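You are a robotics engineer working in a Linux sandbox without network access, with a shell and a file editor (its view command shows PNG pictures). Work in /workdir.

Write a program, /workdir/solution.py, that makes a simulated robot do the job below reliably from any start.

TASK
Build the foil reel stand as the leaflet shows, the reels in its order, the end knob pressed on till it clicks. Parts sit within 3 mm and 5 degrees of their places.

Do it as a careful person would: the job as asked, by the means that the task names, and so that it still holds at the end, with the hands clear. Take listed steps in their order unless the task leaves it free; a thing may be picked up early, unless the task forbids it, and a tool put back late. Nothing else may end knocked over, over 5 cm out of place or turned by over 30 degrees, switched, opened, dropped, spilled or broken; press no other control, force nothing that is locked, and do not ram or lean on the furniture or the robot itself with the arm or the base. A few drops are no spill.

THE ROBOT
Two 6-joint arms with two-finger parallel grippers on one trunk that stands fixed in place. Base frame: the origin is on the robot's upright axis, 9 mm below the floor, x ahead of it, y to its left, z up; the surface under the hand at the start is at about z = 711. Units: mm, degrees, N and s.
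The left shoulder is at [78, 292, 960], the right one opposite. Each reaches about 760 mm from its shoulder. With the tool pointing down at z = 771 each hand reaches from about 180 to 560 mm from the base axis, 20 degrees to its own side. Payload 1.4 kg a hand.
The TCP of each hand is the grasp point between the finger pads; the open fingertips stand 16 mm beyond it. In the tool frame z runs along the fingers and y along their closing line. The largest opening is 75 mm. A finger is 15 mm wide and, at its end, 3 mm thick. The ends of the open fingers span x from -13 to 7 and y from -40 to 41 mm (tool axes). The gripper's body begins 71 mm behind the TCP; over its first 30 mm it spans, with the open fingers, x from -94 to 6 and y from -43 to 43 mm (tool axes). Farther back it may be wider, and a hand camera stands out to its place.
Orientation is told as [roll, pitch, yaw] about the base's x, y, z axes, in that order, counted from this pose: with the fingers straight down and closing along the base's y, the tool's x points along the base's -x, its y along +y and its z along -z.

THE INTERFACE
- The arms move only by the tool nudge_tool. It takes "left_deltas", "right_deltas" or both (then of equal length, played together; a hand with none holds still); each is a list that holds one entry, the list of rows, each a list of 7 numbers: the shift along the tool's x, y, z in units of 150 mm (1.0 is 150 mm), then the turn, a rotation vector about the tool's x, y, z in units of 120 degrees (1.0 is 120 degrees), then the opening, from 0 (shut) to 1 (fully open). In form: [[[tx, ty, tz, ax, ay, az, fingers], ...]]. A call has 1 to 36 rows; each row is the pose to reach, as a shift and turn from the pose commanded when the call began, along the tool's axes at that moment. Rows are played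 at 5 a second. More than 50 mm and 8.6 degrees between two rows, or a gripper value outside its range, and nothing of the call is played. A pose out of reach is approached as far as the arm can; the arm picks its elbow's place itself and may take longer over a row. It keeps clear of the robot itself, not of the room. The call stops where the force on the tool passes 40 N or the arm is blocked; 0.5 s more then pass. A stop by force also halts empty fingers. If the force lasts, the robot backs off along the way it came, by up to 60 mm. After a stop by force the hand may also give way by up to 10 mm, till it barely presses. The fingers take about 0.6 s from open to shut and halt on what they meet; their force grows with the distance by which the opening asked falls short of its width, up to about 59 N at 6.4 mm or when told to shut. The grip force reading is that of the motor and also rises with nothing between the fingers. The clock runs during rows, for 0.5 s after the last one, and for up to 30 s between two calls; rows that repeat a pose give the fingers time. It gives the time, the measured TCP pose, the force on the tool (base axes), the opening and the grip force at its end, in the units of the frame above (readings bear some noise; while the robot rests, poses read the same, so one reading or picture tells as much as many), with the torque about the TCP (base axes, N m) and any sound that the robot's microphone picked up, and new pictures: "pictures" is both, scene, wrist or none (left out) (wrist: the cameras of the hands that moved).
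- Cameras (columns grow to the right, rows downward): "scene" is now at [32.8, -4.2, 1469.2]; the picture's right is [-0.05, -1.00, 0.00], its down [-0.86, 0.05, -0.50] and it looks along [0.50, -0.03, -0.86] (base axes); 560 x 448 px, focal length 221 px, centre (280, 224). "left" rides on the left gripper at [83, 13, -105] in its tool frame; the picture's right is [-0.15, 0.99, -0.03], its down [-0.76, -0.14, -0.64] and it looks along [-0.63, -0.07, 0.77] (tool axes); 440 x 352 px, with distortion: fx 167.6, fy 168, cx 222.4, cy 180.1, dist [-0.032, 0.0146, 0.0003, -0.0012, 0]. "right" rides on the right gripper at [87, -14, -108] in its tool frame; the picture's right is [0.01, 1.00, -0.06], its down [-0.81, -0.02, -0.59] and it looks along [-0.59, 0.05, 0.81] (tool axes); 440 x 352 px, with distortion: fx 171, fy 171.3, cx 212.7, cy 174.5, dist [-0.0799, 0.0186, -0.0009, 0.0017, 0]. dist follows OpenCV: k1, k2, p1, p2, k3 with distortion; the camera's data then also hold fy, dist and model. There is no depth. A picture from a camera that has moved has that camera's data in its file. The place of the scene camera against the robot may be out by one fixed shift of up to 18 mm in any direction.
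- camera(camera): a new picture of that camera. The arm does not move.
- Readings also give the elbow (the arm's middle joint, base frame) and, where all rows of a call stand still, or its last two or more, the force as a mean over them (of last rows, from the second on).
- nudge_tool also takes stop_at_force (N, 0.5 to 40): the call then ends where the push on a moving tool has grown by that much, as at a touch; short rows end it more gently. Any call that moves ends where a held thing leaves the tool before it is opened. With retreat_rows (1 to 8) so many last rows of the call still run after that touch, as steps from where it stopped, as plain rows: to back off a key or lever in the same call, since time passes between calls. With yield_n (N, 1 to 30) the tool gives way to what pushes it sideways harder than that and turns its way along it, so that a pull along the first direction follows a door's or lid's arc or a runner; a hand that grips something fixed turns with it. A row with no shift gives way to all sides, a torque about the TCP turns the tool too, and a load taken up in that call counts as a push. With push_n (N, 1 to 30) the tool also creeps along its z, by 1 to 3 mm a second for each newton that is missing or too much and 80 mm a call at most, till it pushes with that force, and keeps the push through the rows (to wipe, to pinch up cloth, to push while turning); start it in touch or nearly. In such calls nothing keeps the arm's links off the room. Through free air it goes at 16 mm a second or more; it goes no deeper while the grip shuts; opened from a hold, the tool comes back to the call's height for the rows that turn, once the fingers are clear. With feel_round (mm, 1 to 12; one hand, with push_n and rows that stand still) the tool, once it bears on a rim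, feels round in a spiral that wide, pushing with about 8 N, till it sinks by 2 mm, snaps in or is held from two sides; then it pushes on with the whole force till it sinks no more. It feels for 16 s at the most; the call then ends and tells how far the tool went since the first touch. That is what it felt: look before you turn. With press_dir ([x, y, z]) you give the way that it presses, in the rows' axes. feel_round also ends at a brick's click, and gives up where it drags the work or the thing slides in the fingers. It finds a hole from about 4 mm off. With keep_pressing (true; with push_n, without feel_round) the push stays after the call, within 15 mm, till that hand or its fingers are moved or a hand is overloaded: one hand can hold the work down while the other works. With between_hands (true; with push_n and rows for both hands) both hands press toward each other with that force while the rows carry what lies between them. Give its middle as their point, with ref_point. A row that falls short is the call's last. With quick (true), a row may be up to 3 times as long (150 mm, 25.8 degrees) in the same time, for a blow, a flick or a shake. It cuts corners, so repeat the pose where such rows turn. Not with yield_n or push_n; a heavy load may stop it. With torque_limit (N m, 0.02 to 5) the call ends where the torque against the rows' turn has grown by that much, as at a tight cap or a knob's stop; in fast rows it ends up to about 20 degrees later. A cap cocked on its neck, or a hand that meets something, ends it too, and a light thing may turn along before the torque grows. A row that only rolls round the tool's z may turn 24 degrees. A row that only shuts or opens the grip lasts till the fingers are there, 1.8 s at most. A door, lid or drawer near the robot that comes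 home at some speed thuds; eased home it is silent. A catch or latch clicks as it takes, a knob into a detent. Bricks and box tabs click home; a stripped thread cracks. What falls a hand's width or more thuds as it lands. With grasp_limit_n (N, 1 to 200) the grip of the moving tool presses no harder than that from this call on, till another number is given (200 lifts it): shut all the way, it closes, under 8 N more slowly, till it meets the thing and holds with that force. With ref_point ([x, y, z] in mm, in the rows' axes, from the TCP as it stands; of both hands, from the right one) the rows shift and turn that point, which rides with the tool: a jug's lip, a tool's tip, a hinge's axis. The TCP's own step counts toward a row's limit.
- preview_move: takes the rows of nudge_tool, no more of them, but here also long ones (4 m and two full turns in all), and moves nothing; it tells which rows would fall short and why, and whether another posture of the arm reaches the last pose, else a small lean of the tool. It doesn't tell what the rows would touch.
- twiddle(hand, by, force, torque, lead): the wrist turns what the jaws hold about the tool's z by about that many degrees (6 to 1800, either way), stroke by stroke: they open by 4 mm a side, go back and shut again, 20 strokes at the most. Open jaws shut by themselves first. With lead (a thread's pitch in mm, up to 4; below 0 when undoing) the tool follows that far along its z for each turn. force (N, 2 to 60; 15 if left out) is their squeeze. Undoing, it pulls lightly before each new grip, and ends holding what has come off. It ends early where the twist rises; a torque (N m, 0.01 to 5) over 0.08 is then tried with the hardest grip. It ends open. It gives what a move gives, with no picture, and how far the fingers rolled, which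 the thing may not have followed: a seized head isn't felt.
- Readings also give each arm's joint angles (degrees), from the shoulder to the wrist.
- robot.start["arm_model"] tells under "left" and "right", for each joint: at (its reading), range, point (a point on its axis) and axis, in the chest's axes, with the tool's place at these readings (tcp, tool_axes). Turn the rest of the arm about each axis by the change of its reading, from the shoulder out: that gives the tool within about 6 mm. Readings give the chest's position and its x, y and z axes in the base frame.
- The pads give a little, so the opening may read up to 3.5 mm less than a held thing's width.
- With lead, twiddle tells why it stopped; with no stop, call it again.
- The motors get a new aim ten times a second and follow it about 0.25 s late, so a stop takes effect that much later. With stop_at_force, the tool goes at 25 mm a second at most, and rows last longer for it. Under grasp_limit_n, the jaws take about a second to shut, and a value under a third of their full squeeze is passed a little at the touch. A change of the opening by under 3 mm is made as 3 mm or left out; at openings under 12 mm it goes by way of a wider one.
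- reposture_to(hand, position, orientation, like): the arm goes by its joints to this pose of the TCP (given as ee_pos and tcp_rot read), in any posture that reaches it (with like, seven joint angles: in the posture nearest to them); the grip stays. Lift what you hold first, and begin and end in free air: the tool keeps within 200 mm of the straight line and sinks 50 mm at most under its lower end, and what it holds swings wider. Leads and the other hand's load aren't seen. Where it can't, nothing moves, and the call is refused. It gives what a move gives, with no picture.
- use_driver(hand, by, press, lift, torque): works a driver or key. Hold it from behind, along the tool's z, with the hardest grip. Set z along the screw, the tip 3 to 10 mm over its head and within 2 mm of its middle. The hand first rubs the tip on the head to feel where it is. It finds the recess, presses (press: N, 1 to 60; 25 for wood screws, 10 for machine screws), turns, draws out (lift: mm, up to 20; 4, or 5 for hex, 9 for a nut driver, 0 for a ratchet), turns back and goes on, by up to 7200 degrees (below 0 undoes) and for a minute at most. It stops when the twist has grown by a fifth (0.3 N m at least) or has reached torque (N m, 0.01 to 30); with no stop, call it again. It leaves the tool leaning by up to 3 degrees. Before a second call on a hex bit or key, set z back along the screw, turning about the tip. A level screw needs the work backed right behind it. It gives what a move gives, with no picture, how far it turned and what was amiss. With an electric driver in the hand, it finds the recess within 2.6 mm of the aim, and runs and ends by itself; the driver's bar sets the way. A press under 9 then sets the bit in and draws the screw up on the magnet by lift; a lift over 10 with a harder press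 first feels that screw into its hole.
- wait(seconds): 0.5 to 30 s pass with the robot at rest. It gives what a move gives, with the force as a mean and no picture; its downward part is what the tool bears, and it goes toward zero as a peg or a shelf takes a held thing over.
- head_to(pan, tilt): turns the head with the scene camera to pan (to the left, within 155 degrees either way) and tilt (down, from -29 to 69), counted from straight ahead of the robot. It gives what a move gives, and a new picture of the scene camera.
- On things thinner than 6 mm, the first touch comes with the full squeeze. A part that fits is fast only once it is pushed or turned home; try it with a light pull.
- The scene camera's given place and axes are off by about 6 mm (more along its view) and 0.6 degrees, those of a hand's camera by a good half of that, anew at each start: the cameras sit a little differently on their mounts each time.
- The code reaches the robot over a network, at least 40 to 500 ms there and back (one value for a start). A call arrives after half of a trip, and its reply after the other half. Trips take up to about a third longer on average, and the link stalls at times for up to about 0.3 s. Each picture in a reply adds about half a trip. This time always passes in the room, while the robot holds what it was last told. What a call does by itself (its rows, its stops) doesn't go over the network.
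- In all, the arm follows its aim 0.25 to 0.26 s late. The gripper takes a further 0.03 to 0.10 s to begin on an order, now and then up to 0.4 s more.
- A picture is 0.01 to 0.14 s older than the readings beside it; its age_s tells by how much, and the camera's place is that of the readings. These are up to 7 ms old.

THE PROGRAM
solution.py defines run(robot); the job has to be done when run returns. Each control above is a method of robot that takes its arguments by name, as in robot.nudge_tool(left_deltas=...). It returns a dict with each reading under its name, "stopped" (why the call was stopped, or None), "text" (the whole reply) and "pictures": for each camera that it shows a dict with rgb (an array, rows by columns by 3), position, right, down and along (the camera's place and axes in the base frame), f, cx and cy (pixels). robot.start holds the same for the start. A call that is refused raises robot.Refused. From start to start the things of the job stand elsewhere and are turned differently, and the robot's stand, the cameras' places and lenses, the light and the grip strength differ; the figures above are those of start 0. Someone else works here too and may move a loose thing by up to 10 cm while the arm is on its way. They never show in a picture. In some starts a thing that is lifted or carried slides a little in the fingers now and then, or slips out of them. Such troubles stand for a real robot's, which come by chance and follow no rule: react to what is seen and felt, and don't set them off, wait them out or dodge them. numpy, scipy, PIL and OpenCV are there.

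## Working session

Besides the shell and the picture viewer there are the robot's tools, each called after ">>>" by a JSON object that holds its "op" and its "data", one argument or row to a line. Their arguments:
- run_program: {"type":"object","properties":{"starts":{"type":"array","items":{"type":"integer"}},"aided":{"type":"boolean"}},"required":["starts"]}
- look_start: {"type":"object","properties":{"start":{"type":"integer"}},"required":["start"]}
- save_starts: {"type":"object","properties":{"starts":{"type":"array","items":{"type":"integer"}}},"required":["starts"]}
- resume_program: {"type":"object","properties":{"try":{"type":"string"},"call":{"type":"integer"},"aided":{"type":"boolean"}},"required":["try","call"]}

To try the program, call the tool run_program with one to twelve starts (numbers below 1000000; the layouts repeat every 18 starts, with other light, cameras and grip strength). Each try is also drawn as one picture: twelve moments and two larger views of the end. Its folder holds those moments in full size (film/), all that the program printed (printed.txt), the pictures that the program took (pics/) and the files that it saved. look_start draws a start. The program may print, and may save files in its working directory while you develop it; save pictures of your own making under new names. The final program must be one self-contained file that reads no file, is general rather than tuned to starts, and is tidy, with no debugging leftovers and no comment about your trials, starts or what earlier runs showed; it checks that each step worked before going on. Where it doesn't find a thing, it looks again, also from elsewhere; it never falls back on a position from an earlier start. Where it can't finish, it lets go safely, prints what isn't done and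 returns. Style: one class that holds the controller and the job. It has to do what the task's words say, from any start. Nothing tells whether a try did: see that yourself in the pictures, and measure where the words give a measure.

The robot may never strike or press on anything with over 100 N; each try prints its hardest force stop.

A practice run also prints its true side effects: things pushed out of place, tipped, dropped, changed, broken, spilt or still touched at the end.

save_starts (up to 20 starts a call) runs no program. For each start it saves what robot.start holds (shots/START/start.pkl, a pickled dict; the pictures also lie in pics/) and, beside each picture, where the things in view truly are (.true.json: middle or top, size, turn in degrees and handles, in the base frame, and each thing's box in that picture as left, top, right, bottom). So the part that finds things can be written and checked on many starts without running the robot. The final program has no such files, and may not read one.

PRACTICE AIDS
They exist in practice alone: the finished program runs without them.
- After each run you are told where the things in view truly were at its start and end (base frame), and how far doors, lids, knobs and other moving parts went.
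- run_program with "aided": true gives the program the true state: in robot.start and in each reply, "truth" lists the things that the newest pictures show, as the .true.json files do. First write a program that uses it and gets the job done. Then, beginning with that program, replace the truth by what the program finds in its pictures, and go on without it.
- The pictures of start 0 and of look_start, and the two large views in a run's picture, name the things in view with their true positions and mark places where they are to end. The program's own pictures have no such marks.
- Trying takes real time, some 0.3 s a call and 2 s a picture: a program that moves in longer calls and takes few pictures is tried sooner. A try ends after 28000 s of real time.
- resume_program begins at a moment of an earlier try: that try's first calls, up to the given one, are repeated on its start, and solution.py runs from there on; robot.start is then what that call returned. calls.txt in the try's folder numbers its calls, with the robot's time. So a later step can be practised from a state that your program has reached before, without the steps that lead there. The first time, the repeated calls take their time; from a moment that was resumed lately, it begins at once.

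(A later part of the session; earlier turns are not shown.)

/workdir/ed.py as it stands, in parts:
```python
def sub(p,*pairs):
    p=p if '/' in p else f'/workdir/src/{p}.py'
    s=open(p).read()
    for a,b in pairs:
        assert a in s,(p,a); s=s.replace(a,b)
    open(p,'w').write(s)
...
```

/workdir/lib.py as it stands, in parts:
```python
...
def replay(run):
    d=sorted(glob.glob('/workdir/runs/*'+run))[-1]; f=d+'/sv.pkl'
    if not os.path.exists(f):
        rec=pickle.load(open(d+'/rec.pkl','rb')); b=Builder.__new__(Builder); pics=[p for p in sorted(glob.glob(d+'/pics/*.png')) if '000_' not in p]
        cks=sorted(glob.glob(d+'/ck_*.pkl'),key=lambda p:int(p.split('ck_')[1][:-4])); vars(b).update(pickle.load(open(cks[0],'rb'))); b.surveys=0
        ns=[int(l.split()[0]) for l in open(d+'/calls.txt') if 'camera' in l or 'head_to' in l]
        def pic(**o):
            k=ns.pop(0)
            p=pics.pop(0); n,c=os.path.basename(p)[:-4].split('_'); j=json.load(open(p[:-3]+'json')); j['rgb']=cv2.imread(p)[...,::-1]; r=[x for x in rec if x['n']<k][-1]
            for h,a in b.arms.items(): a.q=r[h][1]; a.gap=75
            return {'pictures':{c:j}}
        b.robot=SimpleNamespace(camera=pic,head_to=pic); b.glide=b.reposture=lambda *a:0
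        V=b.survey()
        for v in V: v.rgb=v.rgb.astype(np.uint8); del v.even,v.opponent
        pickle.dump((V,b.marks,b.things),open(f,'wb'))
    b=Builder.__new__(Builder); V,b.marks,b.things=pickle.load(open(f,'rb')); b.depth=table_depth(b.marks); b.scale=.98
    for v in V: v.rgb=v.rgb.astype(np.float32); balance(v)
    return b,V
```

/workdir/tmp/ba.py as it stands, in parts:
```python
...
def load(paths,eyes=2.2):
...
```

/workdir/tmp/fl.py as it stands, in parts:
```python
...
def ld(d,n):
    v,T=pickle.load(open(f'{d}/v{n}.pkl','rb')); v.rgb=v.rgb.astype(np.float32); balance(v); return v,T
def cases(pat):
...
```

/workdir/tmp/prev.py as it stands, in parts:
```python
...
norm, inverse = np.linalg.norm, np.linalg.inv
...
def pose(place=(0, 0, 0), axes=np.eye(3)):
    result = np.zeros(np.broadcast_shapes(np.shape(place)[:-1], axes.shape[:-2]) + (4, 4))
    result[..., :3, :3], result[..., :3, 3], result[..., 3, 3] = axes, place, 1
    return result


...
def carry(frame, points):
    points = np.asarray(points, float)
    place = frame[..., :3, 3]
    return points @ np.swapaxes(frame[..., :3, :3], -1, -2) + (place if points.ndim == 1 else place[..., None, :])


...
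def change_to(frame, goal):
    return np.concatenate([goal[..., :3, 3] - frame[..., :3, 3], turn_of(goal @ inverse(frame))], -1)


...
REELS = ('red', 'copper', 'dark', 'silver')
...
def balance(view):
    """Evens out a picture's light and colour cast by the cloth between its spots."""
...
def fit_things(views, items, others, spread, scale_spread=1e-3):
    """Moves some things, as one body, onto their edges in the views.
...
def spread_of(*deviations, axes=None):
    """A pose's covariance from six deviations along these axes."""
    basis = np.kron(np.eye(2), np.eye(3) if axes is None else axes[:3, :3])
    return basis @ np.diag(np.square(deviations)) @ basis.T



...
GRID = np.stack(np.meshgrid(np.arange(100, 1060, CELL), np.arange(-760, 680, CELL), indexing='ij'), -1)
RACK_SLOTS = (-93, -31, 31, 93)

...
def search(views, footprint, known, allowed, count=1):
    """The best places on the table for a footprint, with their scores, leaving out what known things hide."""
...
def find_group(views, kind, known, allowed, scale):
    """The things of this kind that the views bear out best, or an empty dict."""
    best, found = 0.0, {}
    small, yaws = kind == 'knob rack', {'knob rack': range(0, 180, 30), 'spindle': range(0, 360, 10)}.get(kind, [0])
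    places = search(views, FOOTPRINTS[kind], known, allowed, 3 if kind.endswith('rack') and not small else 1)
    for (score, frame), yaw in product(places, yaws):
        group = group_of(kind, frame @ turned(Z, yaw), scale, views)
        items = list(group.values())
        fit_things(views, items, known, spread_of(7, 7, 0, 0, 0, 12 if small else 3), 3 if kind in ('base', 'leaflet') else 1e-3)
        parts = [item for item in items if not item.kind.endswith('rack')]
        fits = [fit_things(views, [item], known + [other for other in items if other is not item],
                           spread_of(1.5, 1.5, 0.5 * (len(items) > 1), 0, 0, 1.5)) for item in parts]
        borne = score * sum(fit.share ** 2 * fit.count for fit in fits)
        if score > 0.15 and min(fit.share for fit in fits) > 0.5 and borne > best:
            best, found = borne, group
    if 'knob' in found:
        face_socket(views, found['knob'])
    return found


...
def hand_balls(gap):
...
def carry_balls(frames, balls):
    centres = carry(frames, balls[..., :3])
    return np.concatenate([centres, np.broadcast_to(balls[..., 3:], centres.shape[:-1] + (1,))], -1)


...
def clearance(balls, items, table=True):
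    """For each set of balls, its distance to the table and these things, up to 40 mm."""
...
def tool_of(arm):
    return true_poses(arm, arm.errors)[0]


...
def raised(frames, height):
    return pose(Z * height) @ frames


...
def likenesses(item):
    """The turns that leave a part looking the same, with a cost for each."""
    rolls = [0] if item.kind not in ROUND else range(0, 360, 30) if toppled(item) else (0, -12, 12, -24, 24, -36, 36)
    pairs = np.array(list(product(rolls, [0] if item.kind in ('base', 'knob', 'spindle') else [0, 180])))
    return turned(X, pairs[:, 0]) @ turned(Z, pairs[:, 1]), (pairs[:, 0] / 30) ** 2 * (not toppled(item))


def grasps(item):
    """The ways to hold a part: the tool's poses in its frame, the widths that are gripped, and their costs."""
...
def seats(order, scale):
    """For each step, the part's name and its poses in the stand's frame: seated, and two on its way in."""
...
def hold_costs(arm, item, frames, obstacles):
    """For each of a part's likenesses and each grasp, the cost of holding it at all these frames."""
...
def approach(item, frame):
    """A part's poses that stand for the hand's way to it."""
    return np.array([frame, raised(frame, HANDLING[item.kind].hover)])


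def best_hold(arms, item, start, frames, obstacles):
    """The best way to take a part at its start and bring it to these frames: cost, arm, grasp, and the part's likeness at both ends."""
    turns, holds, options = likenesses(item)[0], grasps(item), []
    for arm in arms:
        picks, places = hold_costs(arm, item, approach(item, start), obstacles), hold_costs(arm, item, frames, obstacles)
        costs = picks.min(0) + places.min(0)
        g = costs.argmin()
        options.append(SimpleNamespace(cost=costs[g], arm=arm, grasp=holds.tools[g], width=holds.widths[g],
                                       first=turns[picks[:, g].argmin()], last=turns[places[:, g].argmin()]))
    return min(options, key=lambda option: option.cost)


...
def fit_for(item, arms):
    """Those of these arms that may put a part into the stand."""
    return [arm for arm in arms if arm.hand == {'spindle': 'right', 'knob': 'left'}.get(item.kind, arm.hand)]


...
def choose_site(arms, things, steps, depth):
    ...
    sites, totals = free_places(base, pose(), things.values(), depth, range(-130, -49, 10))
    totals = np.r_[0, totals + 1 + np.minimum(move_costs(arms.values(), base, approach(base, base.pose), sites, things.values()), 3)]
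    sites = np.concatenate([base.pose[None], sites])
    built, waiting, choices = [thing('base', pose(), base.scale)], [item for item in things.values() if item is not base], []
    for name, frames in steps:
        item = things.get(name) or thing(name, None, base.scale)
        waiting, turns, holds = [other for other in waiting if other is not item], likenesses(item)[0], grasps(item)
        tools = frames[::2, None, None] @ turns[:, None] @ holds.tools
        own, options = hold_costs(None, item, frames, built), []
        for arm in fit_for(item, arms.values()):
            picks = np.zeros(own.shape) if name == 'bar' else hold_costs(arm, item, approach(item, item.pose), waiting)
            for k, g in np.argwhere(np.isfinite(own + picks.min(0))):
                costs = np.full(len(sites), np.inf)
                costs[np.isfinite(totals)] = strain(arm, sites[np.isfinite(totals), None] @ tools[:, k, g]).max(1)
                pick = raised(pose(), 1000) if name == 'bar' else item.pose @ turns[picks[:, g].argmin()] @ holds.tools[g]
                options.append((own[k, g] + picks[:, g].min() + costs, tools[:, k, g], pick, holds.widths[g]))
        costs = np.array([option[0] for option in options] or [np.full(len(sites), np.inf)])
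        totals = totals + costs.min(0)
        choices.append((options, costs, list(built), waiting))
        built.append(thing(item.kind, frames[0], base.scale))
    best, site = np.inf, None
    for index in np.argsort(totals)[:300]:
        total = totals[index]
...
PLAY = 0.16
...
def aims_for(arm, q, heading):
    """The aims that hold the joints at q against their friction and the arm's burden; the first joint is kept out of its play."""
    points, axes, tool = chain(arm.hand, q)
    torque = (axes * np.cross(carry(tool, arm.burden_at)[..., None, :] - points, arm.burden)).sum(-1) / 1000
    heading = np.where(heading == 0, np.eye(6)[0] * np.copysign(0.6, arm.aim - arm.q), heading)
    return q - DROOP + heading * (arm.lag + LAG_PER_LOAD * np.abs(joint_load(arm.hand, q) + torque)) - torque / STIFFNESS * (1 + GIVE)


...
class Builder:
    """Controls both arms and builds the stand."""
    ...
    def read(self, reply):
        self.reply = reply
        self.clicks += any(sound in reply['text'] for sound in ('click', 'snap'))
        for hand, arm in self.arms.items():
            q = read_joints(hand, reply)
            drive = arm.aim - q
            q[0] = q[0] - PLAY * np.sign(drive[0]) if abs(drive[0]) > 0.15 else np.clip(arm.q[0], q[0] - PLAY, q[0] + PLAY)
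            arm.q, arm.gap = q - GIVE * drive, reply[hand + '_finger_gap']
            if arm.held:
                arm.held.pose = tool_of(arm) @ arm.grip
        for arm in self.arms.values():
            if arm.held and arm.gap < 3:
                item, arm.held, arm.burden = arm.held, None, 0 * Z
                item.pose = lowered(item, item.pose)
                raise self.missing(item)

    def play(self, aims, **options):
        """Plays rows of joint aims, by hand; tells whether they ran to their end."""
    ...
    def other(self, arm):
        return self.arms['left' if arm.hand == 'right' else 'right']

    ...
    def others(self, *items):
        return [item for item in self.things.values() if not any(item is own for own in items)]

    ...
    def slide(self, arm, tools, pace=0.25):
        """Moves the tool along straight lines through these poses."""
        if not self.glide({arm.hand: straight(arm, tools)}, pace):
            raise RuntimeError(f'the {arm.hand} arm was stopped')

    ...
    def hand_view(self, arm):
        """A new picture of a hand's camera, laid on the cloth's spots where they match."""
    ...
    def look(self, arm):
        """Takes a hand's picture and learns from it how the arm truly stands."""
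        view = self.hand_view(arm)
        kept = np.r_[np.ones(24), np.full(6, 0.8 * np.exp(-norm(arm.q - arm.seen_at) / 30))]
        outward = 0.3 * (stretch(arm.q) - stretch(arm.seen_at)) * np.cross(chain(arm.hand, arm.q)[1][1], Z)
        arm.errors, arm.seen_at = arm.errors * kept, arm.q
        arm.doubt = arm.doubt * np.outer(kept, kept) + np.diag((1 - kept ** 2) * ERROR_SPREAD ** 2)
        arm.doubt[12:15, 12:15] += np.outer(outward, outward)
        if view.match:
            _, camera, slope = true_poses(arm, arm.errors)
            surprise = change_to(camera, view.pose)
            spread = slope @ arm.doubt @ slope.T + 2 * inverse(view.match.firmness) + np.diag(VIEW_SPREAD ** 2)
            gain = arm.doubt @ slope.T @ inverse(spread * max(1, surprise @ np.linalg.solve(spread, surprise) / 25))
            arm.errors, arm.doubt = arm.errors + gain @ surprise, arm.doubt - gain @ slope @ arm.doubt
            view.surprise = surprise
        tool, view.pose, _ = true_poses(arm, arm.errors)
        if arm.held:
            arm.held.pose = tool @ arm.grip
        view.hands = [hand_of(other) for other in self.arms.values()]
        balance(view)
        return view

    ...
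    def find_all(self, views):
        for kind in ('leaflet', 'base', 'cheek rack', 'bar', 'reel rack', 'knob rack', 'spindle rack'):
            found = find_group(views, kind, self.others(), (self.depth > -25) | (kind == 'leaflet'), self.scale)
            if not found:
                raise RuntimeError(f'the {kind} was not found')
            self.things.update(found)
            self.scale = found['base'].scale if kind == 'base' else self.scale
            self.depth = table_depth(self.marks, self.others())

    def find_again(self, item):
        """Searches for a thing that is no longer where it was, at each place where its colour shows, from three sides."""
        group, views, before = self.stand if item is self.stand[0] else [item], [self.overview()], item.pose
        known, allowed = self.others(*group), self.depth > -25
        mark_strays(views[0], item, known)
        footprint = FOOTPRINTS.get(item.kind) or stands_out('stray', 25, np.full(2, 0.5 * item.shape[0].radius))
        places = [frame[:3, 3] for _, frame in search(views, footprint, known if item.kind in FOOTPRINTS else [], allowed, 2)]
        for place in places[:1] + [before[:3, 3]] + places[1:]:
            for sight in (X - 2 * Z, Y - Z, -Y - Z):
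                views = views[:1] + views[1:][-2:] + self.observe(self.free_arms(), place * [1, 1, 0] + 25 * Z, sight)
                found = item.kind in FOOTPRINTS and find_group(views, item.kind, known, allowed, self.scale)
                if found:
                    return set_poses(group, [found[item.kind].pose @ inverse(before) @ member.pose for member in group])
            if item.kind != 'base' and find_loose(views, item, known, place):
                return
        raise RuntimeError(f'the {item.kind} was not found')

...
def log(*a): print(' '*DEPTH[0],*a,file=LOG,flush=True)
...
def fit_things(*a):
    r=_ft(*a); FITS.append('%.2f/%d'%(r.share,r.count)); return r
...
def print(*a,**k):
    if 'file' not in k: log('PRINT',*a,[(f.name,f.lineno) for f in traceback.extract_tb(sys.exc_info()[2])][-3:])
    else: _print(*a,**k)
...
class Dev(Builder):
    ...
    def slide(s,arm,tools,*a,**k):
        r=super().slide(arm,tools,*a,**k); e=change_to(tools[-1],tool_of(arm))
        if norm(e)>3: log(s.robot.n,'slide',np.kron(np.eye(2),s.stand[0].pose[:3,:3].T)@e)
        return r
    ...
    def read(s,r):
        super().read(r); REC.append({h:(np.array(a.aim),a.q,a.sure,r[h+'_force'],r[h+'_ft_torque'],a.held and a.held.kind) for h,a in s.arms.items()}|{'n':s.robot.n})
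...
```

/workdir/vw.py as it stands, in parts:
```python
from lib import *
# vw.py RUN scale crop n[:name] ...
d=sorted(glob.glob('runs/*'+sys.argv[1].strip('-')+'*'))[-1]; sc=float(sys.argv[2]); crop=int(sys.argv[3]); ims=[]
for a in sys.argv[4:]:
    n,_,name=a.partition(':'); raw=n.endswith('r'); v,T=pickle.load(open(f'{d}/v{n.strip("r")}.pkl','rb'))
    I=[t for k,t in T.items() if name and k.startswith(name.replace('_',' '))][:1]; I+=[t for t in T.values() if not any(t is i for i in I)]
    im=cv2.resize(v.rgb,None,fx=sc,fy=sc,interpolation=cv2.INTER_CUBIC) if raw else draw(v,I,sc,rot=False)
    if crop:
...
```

```bash
cd /workdir && cat ed.py && cat > tmp/e1.py <<'E'
from ed import *
sub('job',
("""            q[0] = q[0] - PLAY * np.sign(drive[0]) if abs(drive[0]) > 0.15 else np.clip(arm.q[0], q[0] - PLAY, q[0] + PLAY)
""","""            q[0] -= np.clip(drive[0], -PLAY, PLAY)
"""),
("""        view = self.hand_view(arm)
        kept =""","""        if abs(arm.aim[0] - arm.q[0]) < 1.8 * PLAY:
            self.play({arm.hand: [aims_for(arm, arm.q, np.zeros(6))]})
        view = self.hand_view(arm)
        kept ="""),
("(self.depth > -25) | (kind == 'leaflet')","(self.depth > -25) & IN_REACH | (kind == 'leaflet')"),
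("known, allowed = self.others(*group), self.depth > -25","known, allowed = self.others(*group), (self.depth > -25) & IN_REACH"),
)
sub('find',
("RACK_SLOTS = (","IN_REACH = norm(np.abs(GRID) - (60, 300), axis=2) < 720\nRACK_SLOTS = ("),
("3 if kind.endswith('rack') and not small else 1)","4 if kind.endswith('rack') and not small else 1)"),
("if score > 0.15 and min(fit.share for fit in fits) > 0.5 and borne > best:","if score > 0.15 and all(fit.share > 0.5 and fit.count > 30 for fit in fits) and borne > best:"),
)
sub('plan',
("""        own, options = hold_costs(None, item, frames, built), []
        for arm in fit_for(item, arms.values()):
            picks = np.zeros(own.shape) if name == 'bar' else hold_costs(arm, item, approach(item, item.pose), waiting)
""","""        own, options, fitters = hold_costs(None, item, frames, built), [], fit_for(item, arms.values())
        takings = [hold_costs(arm, item, approach(item, item.pose), waiting) for arm in fitters if name != 'bar']
        direct = any(np.isfinite(own + picks.min(0)).any() for picks in takings)
        for arm, picks in zip(fitters, takings if direct else [np.zeros(own.shape)] * 2):
"""),
("pick = raised(pose(), 1000) if name == 'bar' else item.pose @ turns[picks[:, g].argmin()] @ holds.tools[g]","pick = item.pose @ turns[picks[:, g].argmin()] @ holds.tools[g] if direct else raised(pose(), 1000)"),
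)
E
python3 tmp/e1.py 2>&1 | tail -3 || true; PYTHONPATH=. python3 -c "print('ok')"; grep -n "IN_REACH" src/*.py; cat tmp/fb.py 2>/dev/null | head -5
```

```text
def sub(p,*pairs):
    p=p if '/' in p else f'/workdir/src/{p}.py'
    s=open(p).read()
    for a,b in pairs:
        assert a in s,(p,a); s=s.replace(a,b)
    open(p,'w').write(s)
def swap(p,start,end,new):
    p=p if '/' in p else f'/workdir/src/{p}.py'
    s=open(p).read(); i=s.index(start); j=s.index(end,i+1) if end else len(s)
    open(p,'w').write(s[:i]+new+s[j:])
ok
src/find.py:8:IN_REACH = norm(np.abs(GRID) - (60, 300), axis=2) < 720
src/job.py:308:            found = find_group(views, kind, self.others(), (self.depth > -25) & IN_REACH | (kind == 'leaflet'), self.scale)
src/job.py:318:        known, allowed = self.others(*group), (self.depth > -25) & IN_REACH
```

```bash
cd /workdir && grep -n "np.clip(drive\|1.8 \* PLAY\|takings\|fit.count > 30" src/*.py; cat > tmp/c112.py <<'E'
from lib import *
for run in sys.argv[1:]:
    b,V=replay(run); t=time.time()
    try: b.find_all(V)
    except RuntimeError as e: print(run,e); continue
    d=sorted(glob.glob('runs/*'+run))[-1]; ck=min(glob.glob(d+'/ck_*.pkl'),key=lambda p:int(p.split('ck_')[1][:-4])); T=pickle.load(open(ck,'rb'))['things']
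    far=max(norm(np.abs(x.pose[:2,3])-(60,300)) for k,x in b.things.items() if k not in('leaflet','trunk'))
    print(run,'%.0fs far %d'%(time.time()-t,far),{k:x.pose[:2,3] for k,x in b.things.items() if k!='leaflet' and norm(change_to(x.pose,T[k].pose))>2},flush=True)
E
./par tmp/c112.py runs/047_*
```

```text
src/find.py:150:        if score > 0.15 and all(fit.share > 0.5 and fit.count > 30 for fit in fits) and borne > best:
src/job.py:104:            q[0] -= np.clip(drive[0], -PLAY, PLAY)
src/job.py:246:        if abs(arm.aim[0] - arm.q[0]) < 1.8 * PLAY:
src/plan.py:294:        takings = [hold_costs(arm, item, approach(item, item.pose), waiting) for arm in fitters if name != 'bar']
src/plan.py:295:        direct = any(np.isfinite(own + picks.min(0)).any() for picks in takings)
src/plan.py:296:        for arm, picks in zip(fitters, takings if direct else [np.zeros(own.shape)] * 2):
047_start101 22s far 511 {}
047_start107 22s far 487 {}
047_start109 24s far 519 {}
047_start111 23s far 482 {}
047_start113 24s far 587 {}
047_start115 23s far 538 {}
047_start106 24s far 555 {}
047_start108 20s far 542 {}
047_start110 24s far 535 {}
047_start112 24s far 523 {'spindle rack': array([ 233.82, -415.21]), 'spindle': array([ 233.66, -414.66])}
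047_start114 24s far 590 {}
047_start116 24s far 554 {}
```

```bash
cd /workdir && cat end.py; ./py end.py 047; sed -n 1,30p src/parts.py
```

```text
from lib import *
import re
for d in sorted(glob.glob('runs/'+sys.argv[1]+'*')):
    if not os.path.exists(d+'/truth.pkl'): continue
    TR=pickle.load(open(d+'/truth.pkl','rb'))
    if not TR: continue
    L=TR[max(TR)]; B=[t for t in L if 'base' in t['name']][0]; s=max(B['size'])/210 if 'size' in B else 1
    ck=pickle.load(open(max(glob.glob(d+'/ck_*.pkl'),key=os.path.getmtime),'rb'))
    if 'order' not in ck: print(d[-2:],'no order'); continue
    s=ck['scale']; C=[np.array(t['centre']) for t in L if 'cheek' in t['name']]; R=ck['things']['base'].pose[:3,:3]; x=unit((C[0]-C[-1])*[1,1,0]); x=x*np.sign(x@R[:,0]); R=np.c_[x,np.cross(Z,x),Z]
    W={**{n+' foil reel':(32*k-48,54) for k,n in enumerate(ck['order'])},'steel spindle':(4.5,55.5),'blue end knob':(-95.6,55.5),'top bar':(0,107)}; P={t['name']:(np.array(t['centre'])-B['centre'])@R+Z*15*s for t in L}
    E=[P[n]-s*np.array([x,0,z]) if n in P else Z*99 for n,(x,z) in W.items()]
    print(d[-2:],''.join(n[0] for n in ck['order']),*['%.1f'%e[0] if norm(e[1:])<2.6 else str(e.round(0)) for e in E],'OK' if norm(E,axis=1).max()<3.0 else 'BAD')
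01 rscd 1.3 0.6 1.8 -0.1 1.5 0.7 -0.7 OK
06 csrd -1.1 0.7 -0.6 1.1 0.6 0.5 -1.0 OK
07 csrd -0.3 0.2 -1.3 -1.7 1.7 1.0 -0.0 OK
08 csrd -0.8 -0.6 0.8 -0.2 0.7 0.0 -1.0 OK
09 csrd 0.1 0.8 0.5 -0.9 -0.1 -0.3 0.0 OK
10 rscd 0.5 0.5 -0.5 0.5 0.6 -0.4 -1.0 OK
11 rscd -0.0 0.7 -0.7 0.0 2.6 2.6 1.0 OK
12 csrd [340. 158. -20.] [433. 157. -20.] [215. 157. -20.] [308. 157. -20.] [-109.  190.  -34.] [193. 189. -38.] [-53. 153. -97.] BAD
13 csrd -0.1 -0.1 -2.0 -1.0 -0.3 [ 0.  0. 99.] 0.2 BAD
14 rscd -0.8 -0.8 -0.8 -0.8 -0.2 -0.7 -2.5 OK
15 csrd 1.4 1.4 1.8 1.2 1.4 [ 0.  0. 99.] 1.9 BAD
16 csrd 0.2 0.4 -0.4 -0.2 -0.3 -1.0 0.0 OK

# Models of the parts at full size; a start's parts are these times one scale. In the stand's frame
# x runs from the knob to the spindle's head, z is up, and the green edge lies at -y.
BASE_A, BASE_B, BASE_TOP, STRIPE, STRIPE_LOW = 105.0, 55.0, 20.0, 49.0, 12.0
RAIL_TOP, RAIL_IN, RAIL_OUT, RAIL_END = 30.0, 16.0, 24.0, 64.0
POCKET_X, POCKET_A, POCKET_B, TENON_B = 73.5, 8.8, 20.8, 20.0
CHEEK_A, CHEEK_B, TENON, CHEEK_TOP, PEG_TOP, PEG_R, HOLE_Z, HOLE_R = 8.0, 28.0, 16.0, 78.0, 96.0, 4.0, 36.0, 6.9
REEL_R, REEL_HALF, CORE_R, BORE_R = 28.0, 15.0, 11.3, 7.5
SHAFT, SHAFT_R, HEAD, HEAD_R, CONE = 180.0, 6.0, 24.0, 13.0, 8.0
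KNOB_HALF, KNOB_R, SOCKET_R = 11.0, 13.0, 6.3
BAR_A, BAR_B, BAR_C, EYE_R = 92.0, 13.0, 9.0, 5.0
SHEET = pose((0, 0, 6), turn(X * 60))
COLOURS = {
    'cloth': (185, 185, 186), 'brown': (112, 82, 62), 'pocket': (42, 30, 20), 'green': (72, 136, 65), 'wood': (198, 176, 126),
    'hole': (80, 65, 42), 'yellow': (215, 196, 130), 'red': (110, 14, 28), 'copper': (130, 58, 18), 'dark': (54, 27, 15),
    'silver': (140, 141, 141), 'core': (130, 98, 66), 'blue': (50, 80, 144), 'socket': (18, 35, 70), 'black': (45, 46, 46),
    'steel': (161, 162, 162), 'hand': (65, 65, 66), 'paper': (222, 222, 205), 'ink': (72, 50, 36)}
MATERIALS = list(COLOURS)
REELS = ('red', 'copper', 'dark', 'silver')
ROUND = (*REELS, 'knob', 'spindle')


def solid(material, corners, lines=(), rings=(), tube=None, painted=False):
    """A convex body with the edges that show on it; a painted one only colours a surface."""
    corners = np.array(corners, float)
    planes = np.unique(ConvexHull(corners).equations.round(6), axis=0)
    return SimpleNamespace(material=MATERIALS.index(material), corners=corners, planes=planes, lines=list(lines), rings=list(rings),
                           tube=tube, painted=painted, middle=corners.mean(0),
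                           radius=norm(corners - corners.mean(0), axis=1).max())
```

```bash
cd /workdir && sed -n '/CK [0-9]* knob/,$p' runs/047_start111/log.txt | tail -42 | cut -c1-150; echo; for s in 101 106 107 108 109 110 111 113 114 115 116; do echo $s $(grep "bear left" runs/047_start$s/log.txt | tail -2 | sed 's/.*\] \[/[/') $(grep "offset knob" runs/047_start$s/log.txt | tail -1 | cut -c1-34) $(grep "offset bar" runs/047_start$s/log.txt | tail -2| cut -c1-34); done
```

```text
 294 settle [-0.7  0.3 -0.5 -0.2  0.2  0.1] 0 ->1.1
 295 fingers left 0 54.8 14.6 [ 0.9 -0.7  0.2]
 300 settle [ 0.  -1.7  1.9  0.  -0.  -0. ] 5 ->0.5
 301 fingers left 69.6 69.6 0.0 [ 0.   0.  -0.1]
 304 fit base 0.89/223 0.90/220 [ 0.9 -0.2  0.   0.  -0.  -0.1]
 304 gauge [ 2.   1.3  1.5 -1.5]
 306 fit base 0.78/199 0.83/199 [-0.8  0.2 -0.   0.1  0.   0.1]
 308 settle [-0.1  1.5 -0.2 -0.1  0.1  0.4] 1 ->0.9
 309 fingers left 0 54.0 11.3 [-0.1 -0.5  0. ]
 319 settle [ 0.  -1.5  1.9  0.  -0.  -0. ] 10 ->6.7
 320 fingers left 69.0 69.0 0.0 [-0.6 -1.3 -0. ]
 323 fit base 0.93/290 [-0.   0.1  0.1 -0.1  0.  -0.1]
 328 settle [-0.6  1.2  1.   0.1 -0.   0.4] 4 ->0.4
 329 fingers left 0 54.0 13.4 [ 0.1 -0.2 -0.1]
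 331 settle [-0.   2.   1.9  0.  -0.  -0. ] 2 ->1.2
 332 fingers left 69.0 68.8 0.1 [-0.1  0.  -0.1]
 335 fit base 0.91/263 [-0.3 -0.1  0.1 -0.   0.  -0.1]
 337 settle [ 0.8  1.2  0.3  0.  -0.  -0. ] 1 ->0.9
 338 fingers left 0 54.0 14.3 [-0.1 -0.2  0. ]
 342 settle [-0.   1.3  1.9  0.  -0.   0. ] 4 ->1.2
 343 fingers left 69.0 68.8 0.1 [ 0.1  0.1 -0. ]
 346 fit base 0.84/233 0.86/232 [0.5 0.2 0.1 0.  0.  0.1]
 349 settle [-1.2 -0.  -0.6 -0.1  0.  -0.1] 2 ->0.5
 350 fingers left 0 54.0 13.6 [-0.  0.  0.]
 353 settle [-0.   1.5  1.9 -0.  -0.   0. ] 3 ->0.6
 354 fingers left 69.0 68.8 0.1 [-0.1 -0.  -0.1]
 357 fit base 0.94/210 [ 1.4 -0.7 -0.1  0.  -0.  -0.1]
 357 gauge [ 0.5  0.3 -0.3 -1. ]
 357 offset bar [ 260.8   51.1  -96.1    0.2   -0.1 -120. ]
 359 fit bar 1.00/147 [-0.4  0.2  0.5  0.   0.  -0. ]
 363 settle [-0.1  2.  -0.7  0.3  0.3  0.2] 3 ->0.8
 364 fingers left 0 24.6 49.6 [ 0.2  0.2 -0. ]
 367 fit bar 0.99/77 [-1.3 -0.3  0.6  0.1 -0.3 -0.1]
 367 fit base 0.90/123 0.90/125 [-2.   0.5 -0.1  0.  -0.  -0.2]
 371 settle [-0.8  1.2  0.8 -0.3  0.2  0.6] 3 ->0.9
 373 offset bar [ 1.8 -0.1  0.3  0.1 -0.3 -0.1]
 374 fingers left 39.6 39.6 0.1 [-0.5  0.4 -1.8]
 376 fit base 0.90/153 0.95/152 [-0.2  0.6 -0.1  0.   0.   0.1]
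 376 fit bar 0.95/117 [ 0.7 -1.   0.2  0.2 -0.1 -0.3]
 376 offset bar [ 0.7 -1.   0.2  0.2 -0.1 -0.3]
 376 recover
 == CK 376 recover t 636.8

101 [-1.8 1.1 -0.5] [ 0. -0.5 -0.2] 283 offset knob [ 1.4 -0.2 -0.1 - 381 offset bar [ 1.8 0.8 0.1 0 384 offset bar [ 0.1 -0.5 -0.4 0
106 [-1.3 1.6 -0.3] [-0.1 -0.7 0. ] 295 offset knob [ 0.7 -0.3 -0.1 - 440 offset bar [-0.8 -0.8 1.2 -0 443 offset bar [-1.3 -0.4 0.8 0
107 [-1.9 1.6 -0.2] [ 0.1 -0.6 -0.1] 318 offset knob [ 1. 0.1 -0.1 - 474 offset bar [-3. 0.5 -0.3 0 477 offset bar [-0.8 -0.2 0.6 0
108 [-2.5 1.5 -0.2] [ 0.3 -0.2 0. ] 273 offset knob [ 1.6 0.9 -0.2 - 352 offset bar [-1.7 0.9 -0.1 0 355 offset bar [-0.6 0. 0.6 -0
109 [-1.6 1.1 -0.4] [-0.2 -0. 0.3] 292 offset knob [ 1. 0.2 -0.2 - 396 offset bar [-1.1 1. 0.7 0 399 offset bar [ 0.9 0. 0.4 0
110 [-1.7 0.9 -0.2] [ 0.5 -0.3 -0.1] 300 offset knob [ 1.1 0.2 -0.2 - 363 offset bar [-0.9 1.4 0. 0 366 offset bar [-1.1 0.6 -0.1 -0
111 [-2.3 0.3 -0.1] [0.5 0.1 0. ] 249 offset knob [ 0.9 0.4 -0.2 - 373 offset bar [ 1.8 -0.1 0.3 0 376 offset bar [ 0.7 -1. 0.2 0
113 [-2.2 0.9 -0.2] [ 0.4 -0.5 -0.2] 297 offset knob [ 1. 0. -0.2 388 offset bar [-0.6 0.2 0.7 -0 391 offset bar [ 0.5 -1.1 -0.3 0
114 [-2.9 0.7 -0.1] [ 0.5 -0.3 -0.1] 258 offset knob [ 0.8 0.3 -0.2 - 319 offset bar [-1.3 1.3 -0.1 0 322 offset bar [-0. 0.9 0.1 -0
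115 [-0.1 -0.8 -0.2] [ 0.5 0.8 -0.1] 394 offset knob [ 0.1 0.1 -0.1 481 offset bar [-3.5 0.3 1.4 0 484 offset bar [ 0.6 1.4 0.7 -0
116 [-2. 1.2 -0.3] [ 0.6 -0.5 0.1] 294 offset knob [ 0.2 -0.5 -0.1 364 offset bar [-0.1 -0.3 0.1 0 367 offset bar [ 0.2 0.7 0.9 -0
```

```bash
cd /workdir && cat > tmp/kn.py <<'E'
from lib import *
import re
for d in sorted(glob.glob('runs/047*')):
    L=open(d+'/log.txt').read()
    m=re.search(r'CK (\d+) bar',L)
    if not m: continue
    out=[]
    for n,g in re.findall(r'(\d+) gauge (.*)',L[m.start():]):
        v,T=pickle.load(open(f'{d}/v{n}.pkl','rb')); v.rgb=v.rgb.astype(np.float32); balance(v)
        B=T['base']; S=dict(seats(list(REELS),B.scale)); r=[]
        for names in (['knob'],['spindle'],['knob','spindle']):
            for k in ('knob','spindle'): T[k].pose=B.pose@S[k][0]
            I=[T[k] for k in names]
            f=fit_things([v],I,[t for k,t in T.items() if k not in names],spread_of(2,.3,.3,0,.1,.1,axes=B.pose))
            r.append('%.1f(%.1f/%d)'%(change_to(S[names[0]][0],inverse(B.pose)@I[0].pose)[0],f.share,f.count))
        out.append(' '.join(r)+' '+g.replace('  ',' '))
    print(d[-3:],'\n    '.join(out))
E
./py tmp/kn.py
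```

```text
101 0.1(0.8/9) 0.2(1.0/20) 0.2(0.9/30) [-1.2 -3. -3.5 -6.1]
    -0.0(0.0/0) 0.4(0.7/33) 0.4(0.7/33) [ 1. -0.2 -1.3 -2.6]
    -0.0(0.0/0) 0.3(0.8/29) 0.4(0.8/29) [ 1.  0.3 -0.5 -0.5]
106 -0.1(1.0/4) 0.1(0.9/27) 0.0(1.0/30) [-3. -4.5 -5.8 -8.1]
    0.7(0.9/33) 0.0(0.0/0) 0.7(0.9/33) [-2.7 0.5 -1.  0.7]
    0.6(1.0/33) -0.0(0.0/0) 0.6(1.0/33) [-2.5 0.5 -1.  0.5]
    0.6(1.0/33) -0.0(0.0/0) 0.6(1.0/33) [-2.5 0.5 -0.5 1. ]
    0.7(1.0/34) -0.0(0.0/0) 0.7(0.9/35) [-2.2 0.8 -0.8 1. ]
    0.8(1.0/33) 0.0(0.0/0) 0.8(1.0/33) [-2.2 0.5 -0.5 1. ]
107 1.4(0.9/17) 0.8(1.0/22) 1.2(1.0/39) [-2.9 -4.8 -6.1 -7.8]
    2.2(1.0/27) 0.0(0.0/0) 2.2(1.0/27) [5.6 4.4 5.1 2.9]
    2.0(1.0/26) 0.0(0.0/5) 2.0(0.8/32) [ 0.3 -0.2 -0.7 -0.5]
108 -0.0(0.6/4) 0.9(0.9/24) 0.8(1.0/26) [-0.5 -2.2 -3. -5.5]
    -0.4(0.4/4) 1.0(1.0/22) 1.0(1.0/22) [-0.5 -1. -2.3 0.7]
    -0.3(0.4/8) 1.1(0.9/24) 1.0(0.9/26) [-0.5 -1.5 0.7 0.5]
109 -0.6(0.9/5) 0.8(1.0/22) 0.8(1.0/22) [-0.4 -2.1 -3.1 -5. ]
    0.0(0.0/0) 0.9(1.0/24) 0.9(1.0/24) [2.6 2.6 4.7 2.6]
    0.0(0.0/0) 1.0(1.0/22) 1.0(1.0/22) [ 0.5 -0.5 -1.9 0.2]
    -0.0(0.0/0) 0.8(1.0/24) 0.8(1.0/23) [0.7 0. 0.5 0.2]
110 0.5(1.0/30) 0.0(0.0/0) 0.5(0.9/32) [-0.5 -2.2 -3. -4.2]
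    0.6(1.0/26) -0.0(0.0/0) 0.6(1.0/26) [-0.5 -0.2 -0.  0.7]
111 1.0(1.0/20) 0.0(0.9/18) 0.7(0.9/39) [-1.7 -3.7 -4. -6.2]
    0.0(0.0/0) 2.0(0.9/33) 2.0(1.0/33) [ 2.  1.3 1.5 -1.5]
    0.0(0.0/0) 2.2(0.9/29) 2.2(0.9/29) [ 0.5 0.3 -0.3 -1. ]
113 0.8(1.0/8) 0.1(1.0/15) 0.3(1.0/24) [-2.6 -4.3 -4.8 -6.8]
    -0.0(0.0/0) 0.4(0.9/16) 0.4(0.9/17) [ 1.  0.3 -0.5 -0. ]
114 0.6(0.9/8) 0.0(1.0/22) 0.3(1.0/33) [-0.7 -1.9 -2.4 -5.1]
    0.8(1.0/5) 0.4(1.0/26) 0.6(1.0/31) [ 0.5 0.3 -0.3 0.7]
115 1.0(0.9/24) -0.1(0.9/15) 0.7(0.8/40) [-1.7 -3.1 -4.1 -5.6]
    0.0(0.0/0) -0.0(0.0/0) 0.0(0.0/0) [ 1.3 0. -0.  1.2]
116 -0.4(1.0/14) 0.5(1.0/19) 0.2(1.0/33) [-3.6 -4.6 -5.4 -7.4]
    0.0(0.0/0) -0.5(0.5/17) -0.5(0.5/17) [ 1.  0.7 -0.3 -0.5]
```

```bash
cd /workdir && sed -n '/CK [0-9]* bar/,$p' runs/047_start106/log.txt | tail -42 | head -30 | cut -c1-120; n=$(grep gauge runs/047_start106/log.txt | tail -1 | awk '{print $1}'); ./py vw.py 047_start106 5 740 ${n}r:copper $n:copper
```

```text
 350 fit base 0.99/228 [ 0.4 -0.1  0.2  0.1 -0.  -0.1]
 351 settle [-0.7  0.4 -0.3  0.1  0.2  0.1] 0 ->1.0
 352 fingers right 0 55.0 13.4 [ 0.2 -0.3 -0.1]
 362 settle [-0.5 -2.7  1.9  0.   0.  -0. ] 10 ->4.3
 363 fingers right 70.0 70.0 0.0 [-0.3  0.4 -0.1]
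 366 fit base 0.91/261 [-0.   0.3 -0.3 -0.1  0.1 -0. ]
 366 gauge [-2.5  0.5 -1.   0.5]
 368 fit base 1.00/229 [ 0.4 -0.2  0.3 -0.1  0.  -0.1]
 370 settle [-1.2 -0.1 -0.6  0.1  0.3 -0.1] 1 ->0.9
 371 fingers right 0 55.0 12.9 [-0.   0.1 -0.1]
 381 settle [-0.4 -2.4  1.9  0.  -0.  -0. ] 10 ->6.0
 382 fingers right 70.0 70.0 0.0 [ 0.1 -0.5  0. ]
 385 fit base 0.95/260 [-0.4  0.  -0.2 -0.   0.1  0.2]
 385 gauge [-2.5  0.5 -0.5  1. ]
 387 fit base 1.00/225 [ 0.8  0.1  0.2 -0.   0.  -0.2]
 388 settle [-0.6 -0.4 -0.4 -0.   0.2  0. ] 0 ->1.0
 389 fingers right 0 55.0 13.4 [-0.1  0.2  0.1]
 399 settle [-0.4 -2.4  1.9  0.  -0.  -0. ] 10 ->6.0
 400 fingers right 70.0 70.0 0.0 [-0.  0.  0.]
 403 fit base 0.98/258 [-0.9  0.  -0.2 -0.   0.1  0.1]
 403 gauge [-2.2  0.8 -0.8  1. ]
 405 fit base 0.99/226 [ 0.4 -0.1  0.2  0.  -0.  -0.1]
 409 settle [-1.5 -1.8 -0.8 -0.3  0.4 -0.3] 3 ->0.8
 410 fingers right 0 55.0 13.4 [ 0.4  0.1 -0. ]
 420 settle [-0.4 -2.2  1.9 -0.  -0.  -0. ] 10 ->5.3
 421 fingers right 70.0 70.0 0.1 [-0.1  0.  -0.1]
 424 fit base 0.94/260 [-0.8 -0.1 -0.2 -0.   0.   0.3]
 424 gauge [-2.2  0.5 -0.5  1. ]
 424 offset bar [  48.  -162.8  -97.4   -0.5   -0.2  179.4]
 426 fit bar 1.00/210 [ 0.4  0.4 -0.1 -0.   0.   0. ]
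```

View /workdir/tmp/a.png

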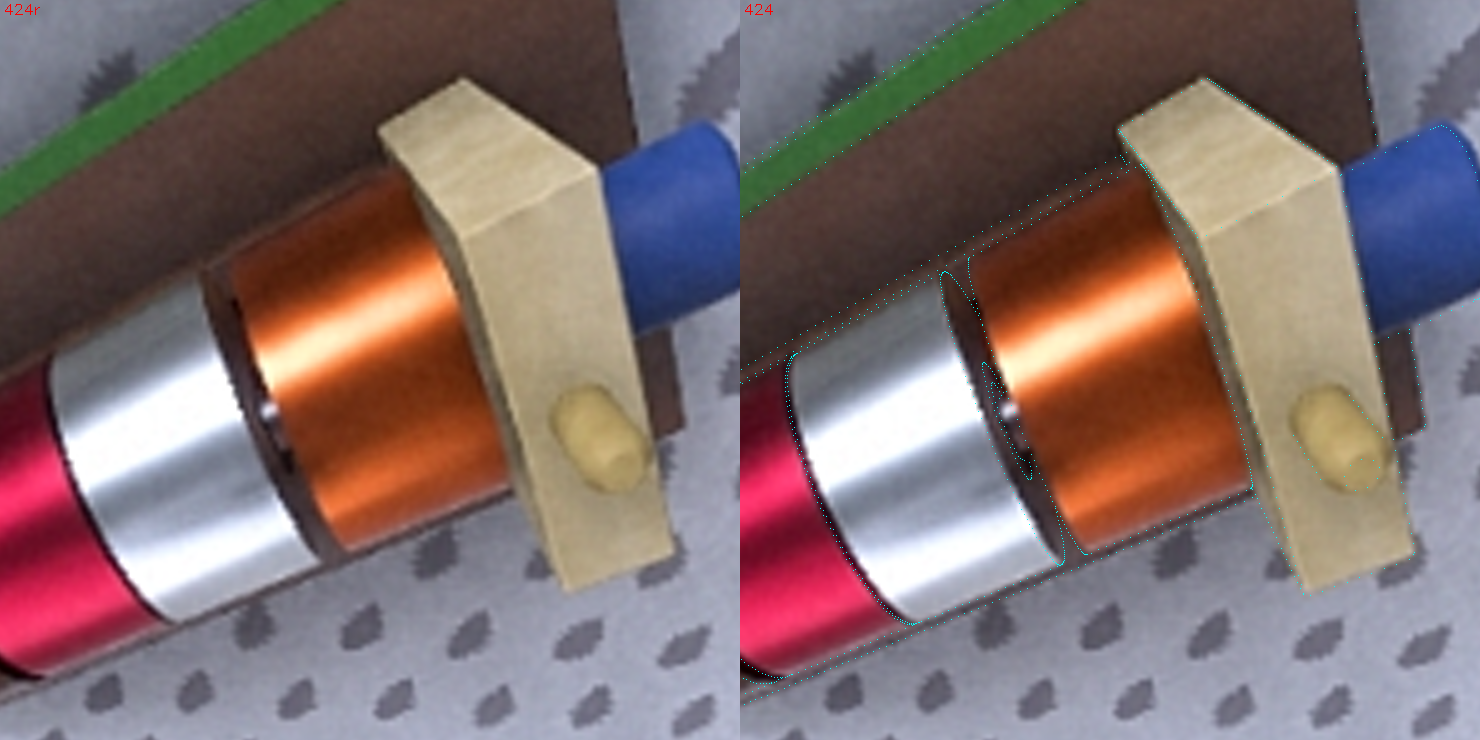

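```bash
cd /workdir && grep -n "def hand_shape" -A14 src/parts.py; grep -n "kind == 'cheek'" -A8 src/parts.py | head -12; cat > tmp/sl.py <<'E'
from lib import *
import re
rows=[]
for d in sorted(glob.glob('runs/04[3-7]*')):
    if not os.path.exists(d+'/rec.pkl'): continue
    L=open(d+'/log.txt').read(); R={r['n']:r for r in pickle.load(open(d+'/rec.pkl','rb'))}
    ns=sorted(int(p.split('/v')[1][:-4]) for p in glob.glob(d+'/v*.pkl'))
    for n,h,gap,k,res in re.findall(r'(\d+) fingers (\w+) 0 (\S+) .*\n(?:.*slide.*\n)? *\d+ settle \[.* 1\.9 .*\] (\d+) ->(\S+)',L):
        n=int(n); v,T=pickle.load(open(f'{d}/v{max(x for x in ns if x<n)}.pkl','rb')); a=v.state
        if not a or a.hand!=h or n not in R: continue
        a.q=R[n][h][1]; B=T['base']; t=inverse(B.pose)@tool_of(a); s=B.scale
        zz=np.arange(-55,16.1,1); P=np.vstack([np.c_[np.interp(-zz,(-16,13,40,55),c),0*zz,zz] for c in ((7,8,10,12),(-8,-26,-49,-92))]); P=carry(t,P)/s
        m=P[:,2]<20+66; e=abs(P[:,2]-54)<3; i=int(np.clip(round(P[e,0].mean()/32+1.5),0,3)) if e.any() else -1
        rows.append((i,h[0],round(abs(P[m,0]).max()-65.5),round(abs(P[e,0]-(i-1.5)*32).max()-17) if e.any() else 0,round(np.degrees(np.arcsin(t[2,0]))),int(k),float(res),d[-3:]))
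for i in range(4):
    for h in 'lr':
        print(i,h,' '.join('%d/%d/p%d:%d>%.1f'%r[2:7] for r in sorted(rows) if r[:2]==(i,h) and (i in(0,3) or r[6]>2)), len([r for r in rows if r[:2]==(i,h)]))
E
./py tmp/sl.py
```

```text
103:def hand_shape(gap):
104-    return finger_shape(gap, 1) + finger_shape(gap, -1) + [
105-        box('hand', (-94, 3), (-43, 43), (-95, -71), plain=True), box('hand', (-45, 11), (-gap / 2 - 22, 38 - gap / 2), (-76, -63), plain=True),
106-        solid('hand', rod('hand', (-44, 0, -95), (-44, 0, -200), 31).corners)]
107-
108-
109-def thing(kind, frame, scale=1.0):
110-    return SimpleNamespace(kind=kind, pose=frame, scale=scale, shape=shape_of(kind))
111-
112-
113-def at_rest(kind, scale, on_edge=False):
114-    """A thing's pose as it lies on the table."""
115-    if kind == 'cheek':
116-        return pose(Z * CHEEK_B * scale, turn(X * 90)) if on_edge else pose(Z * CHEEK_A * scale, turn(Y * 90))
117-    if kind == 'spindle':
64:    if kind == 'cheek':
65-        return [box('wood', (-CHEEK_A, CHEEK_A), (-CHEEK_B, CHEEK_B), (0, CHEEK_TOP)),
66-                box('wood', (-CHEEK_A, CHEEK_A), (-TENON_B, TENON_B), (2 - TENON, 0)),
67-                box('wood', (2 - CHEEK_A, CHEEK_A - 2), (2 - TENON_B, TENON_B - 2), (-TENON, 0)),
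68-                rod('wood', Z * CHEEK_TOP, Z * (PEG_TOP - 3), PEG_R, rims=()),
69-                rod('wood', Z * (PEG_TOP - 3), Z * PEG_TOP, PEG_R, 2.0, rims=(1,)), bore('hole', CHEEK_A + 0.05, HOLE_R, Z * HOLE_Z)]
70-    if kind in REELS:
71-        return [rod(kind, -X * REEL_HALF, X * REEL_HALF, REEL_R), bore('core', REEL_HALF + 0.05, CORE_R), bore('pocket', REEL_HALF + 0.1, BORE_R)]
72-    if kind == 'spindle':
--
115:    if kind == 'cheek':
116-        return pose(Z * CHEEK_B * scale, turn(X * 90)) if on_edge else pose(Z * CHEEK_A * scale, turn(Y * 90))
0 l -10/0/p-1:5>1.4 -9/-4/p0:7>1.7 -8/-3/p0:4>1.3 -8/1/p-10:2>1.2 -8/1/p-9:10>2.3 -7/-4/p0:3>1.3 -5/-3/p-10:5>0.5 -5/-3/p-10:7>0.8 -5/-1/p-10:3>0.5 -4/-3/p-10:7>1.9 -4/-3/p-9:6>1.7 -3/-4/p-9:6>1.6 -2/-5/p-10:4>1.2 -1/-4/p-9:8>1.5 3/-4/p-21:8>1.8 5/-6/p-20:4>1.3 16
0 r 7/-5/p-10:7>1.0 7/-4/p-10:5>1.4 9/-3/p-10:10>3.7 12/0/p-10:10>6.0 13/1/p-10:10>4.3 13/1/p-10:10>5.3 13/1/p-10:10>6.0 14/2/p-10:10>4.1 8
1 l -34/-6/p-9:9>2.3 7
1 r  5
2 l  7
2 r  16
3 l -8/-1/p9:4>0.6 -8/6/p-10:2>1.2 -8/6/p-10:3>1.0 6/-6/p-10:10>3.8 9/-3/p-10:4>1.1 11/-1/p-10:10>6.7 12/1/p-10:8>2.0 7
3 r -14/6/p-9:6>1.7 -12/6/p-10:2>1.2 -11/-1/p0:5>0.9 -9/-2/p-1:5>1.3 -9/-2/p0:4>0.8 -8/-1/p0:5>1.4 -7/-2/p0:1>0.3 -7/-1/p-10:10>5.0 10/-4/p-30:4>1.3 9
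```

```bash
cd /workdir && cat > tmp/e2.py <<'E'
from ed import *
sub('plan',
("""    turns, holds, options = likenesses(item)[0], grasps(item), []
    for arm in arms:
        picks, places = hold_costs(arm, item, approach(item, start), obstacles), hold_costs(arm, item, frames, obstacles)
""","""    turns, holds, options = likenesses(item)[0], grasps(item), []
    # A cheek is as wide as a reel, so fingers that reach over it would pinch both.
    cheeks = [other for other in obstacles if other.kind == 'cheek' and item.kind in REELS]
    overlap = np.maximum(0, -clearance(carry_balls(start @ turns[:, None] @ holds.tools, hand_balls(20)), cheeks, False))
    for arm in arms:
        picks, places = hold_costs(arm, item, approach(item, start), obstacles) + 0.4 * overlap, hold_costs(arm, item, frames, obstacles)
"""))
E
PYTHONPATH=. python3 tmp/e2.py; cat > tmp/sl2.py <<'E'
from lib import *
import re
for d in sorted(glob.glob('runs/047*')+glob.glob('runs/043*')):
    m=re.search(r'CK (\d+) bar',open(d+'/log.txt').read())
    if not m: continue
    b=Builder.__new__(Builder); vars(b).update(pickle.load(open(f'{d}/ck_{m[1]}.pkl','rb'))); out=[]
    for k in (0,3):
        it=b.things[b.order[k]]
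        for a in b.arms.values():
            h=best_hold([a],it,it.pose,it.pose[None],b.others()); t=it.pose@h.first@h.grasp
            ov=-clearance(carry_balls(t,hand_balls(20)),b.stand[1:3],False); t=inverse(b.stand[0].pose)@t
            out.append('%d%s %.1f ov%d p%d'%(k,a.hand[0],h.cost,ov,np.degrees(np.arcsin(t[2,0]))))
    print(d[-3:],' | '.join(out))
E
./py tmp/sl2.py
```

```text
t72 0l 3.0 ov-1 p-9 | 0r inf ov5 p20 | 3l inf ov11 p20 | 3r 2.0 ov-1 p-9
101 0l 1.7 ov-3 p-10 | 0r inf ov5 p20 | 3l 6.9 ov11 p-10 | 3r 3.2 ov0 p-9
106 0l 7.1 ov0 p-9 | 0r 4.2 ov-6 p9 | 3l inf ov12 p20 | 3r 1.5 ov-6 p0
107 0l 1.9 ov-2 p-9 | 0r 6.9 ov11 p-9 | 3l inf ov12 p19 | 3r 1.6 ov-5 p0
108 0l 2.9 ov0 p-9 | 0r 6.3 ov10 p-10 | 3l inf ov12 p20 | 3r 1.9 ov-7 p0
109 0l 4.1 ov0 p-9 | 0r 4.5 ov-3 p9 | 3l inf ov11 p20 | 3r 2.0 ov-8 p0
110 0l 2.1 ov-1 p-9 | 0r inf ov5 p20 | 3l inf ov11 p20 | 3r 2.1 ov0 p-9
111 0l 1.9 ov-9 p0 | 0r inf ov4 p20 | 3l 5.2 ov-6 p9 | 3r 4.2 ov1 p-9
113 0l 3.5 ov0 p-9 | 0r inf ov4 p20 | 3l inf ov11 p20 | 3r 1.9 ov0 p-9
114 0l 3.1 ov0 p-9 | 0r inf ov5 p20 | 3l 5.8 ov-5 p9 | 3r 2.3 ov-7 p0
115 0l 2.0 ov-6 p0 | 0r inf ov4 p20 | 3l 2.4 ov-6 p0 | 3r 7.0 ov9 p-30
116 0l 3.1 ov0 p-9 | 0r inf ov5 p20 | 3l inf ov10 p20 | 3r 2.1 ov0 p-9
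```

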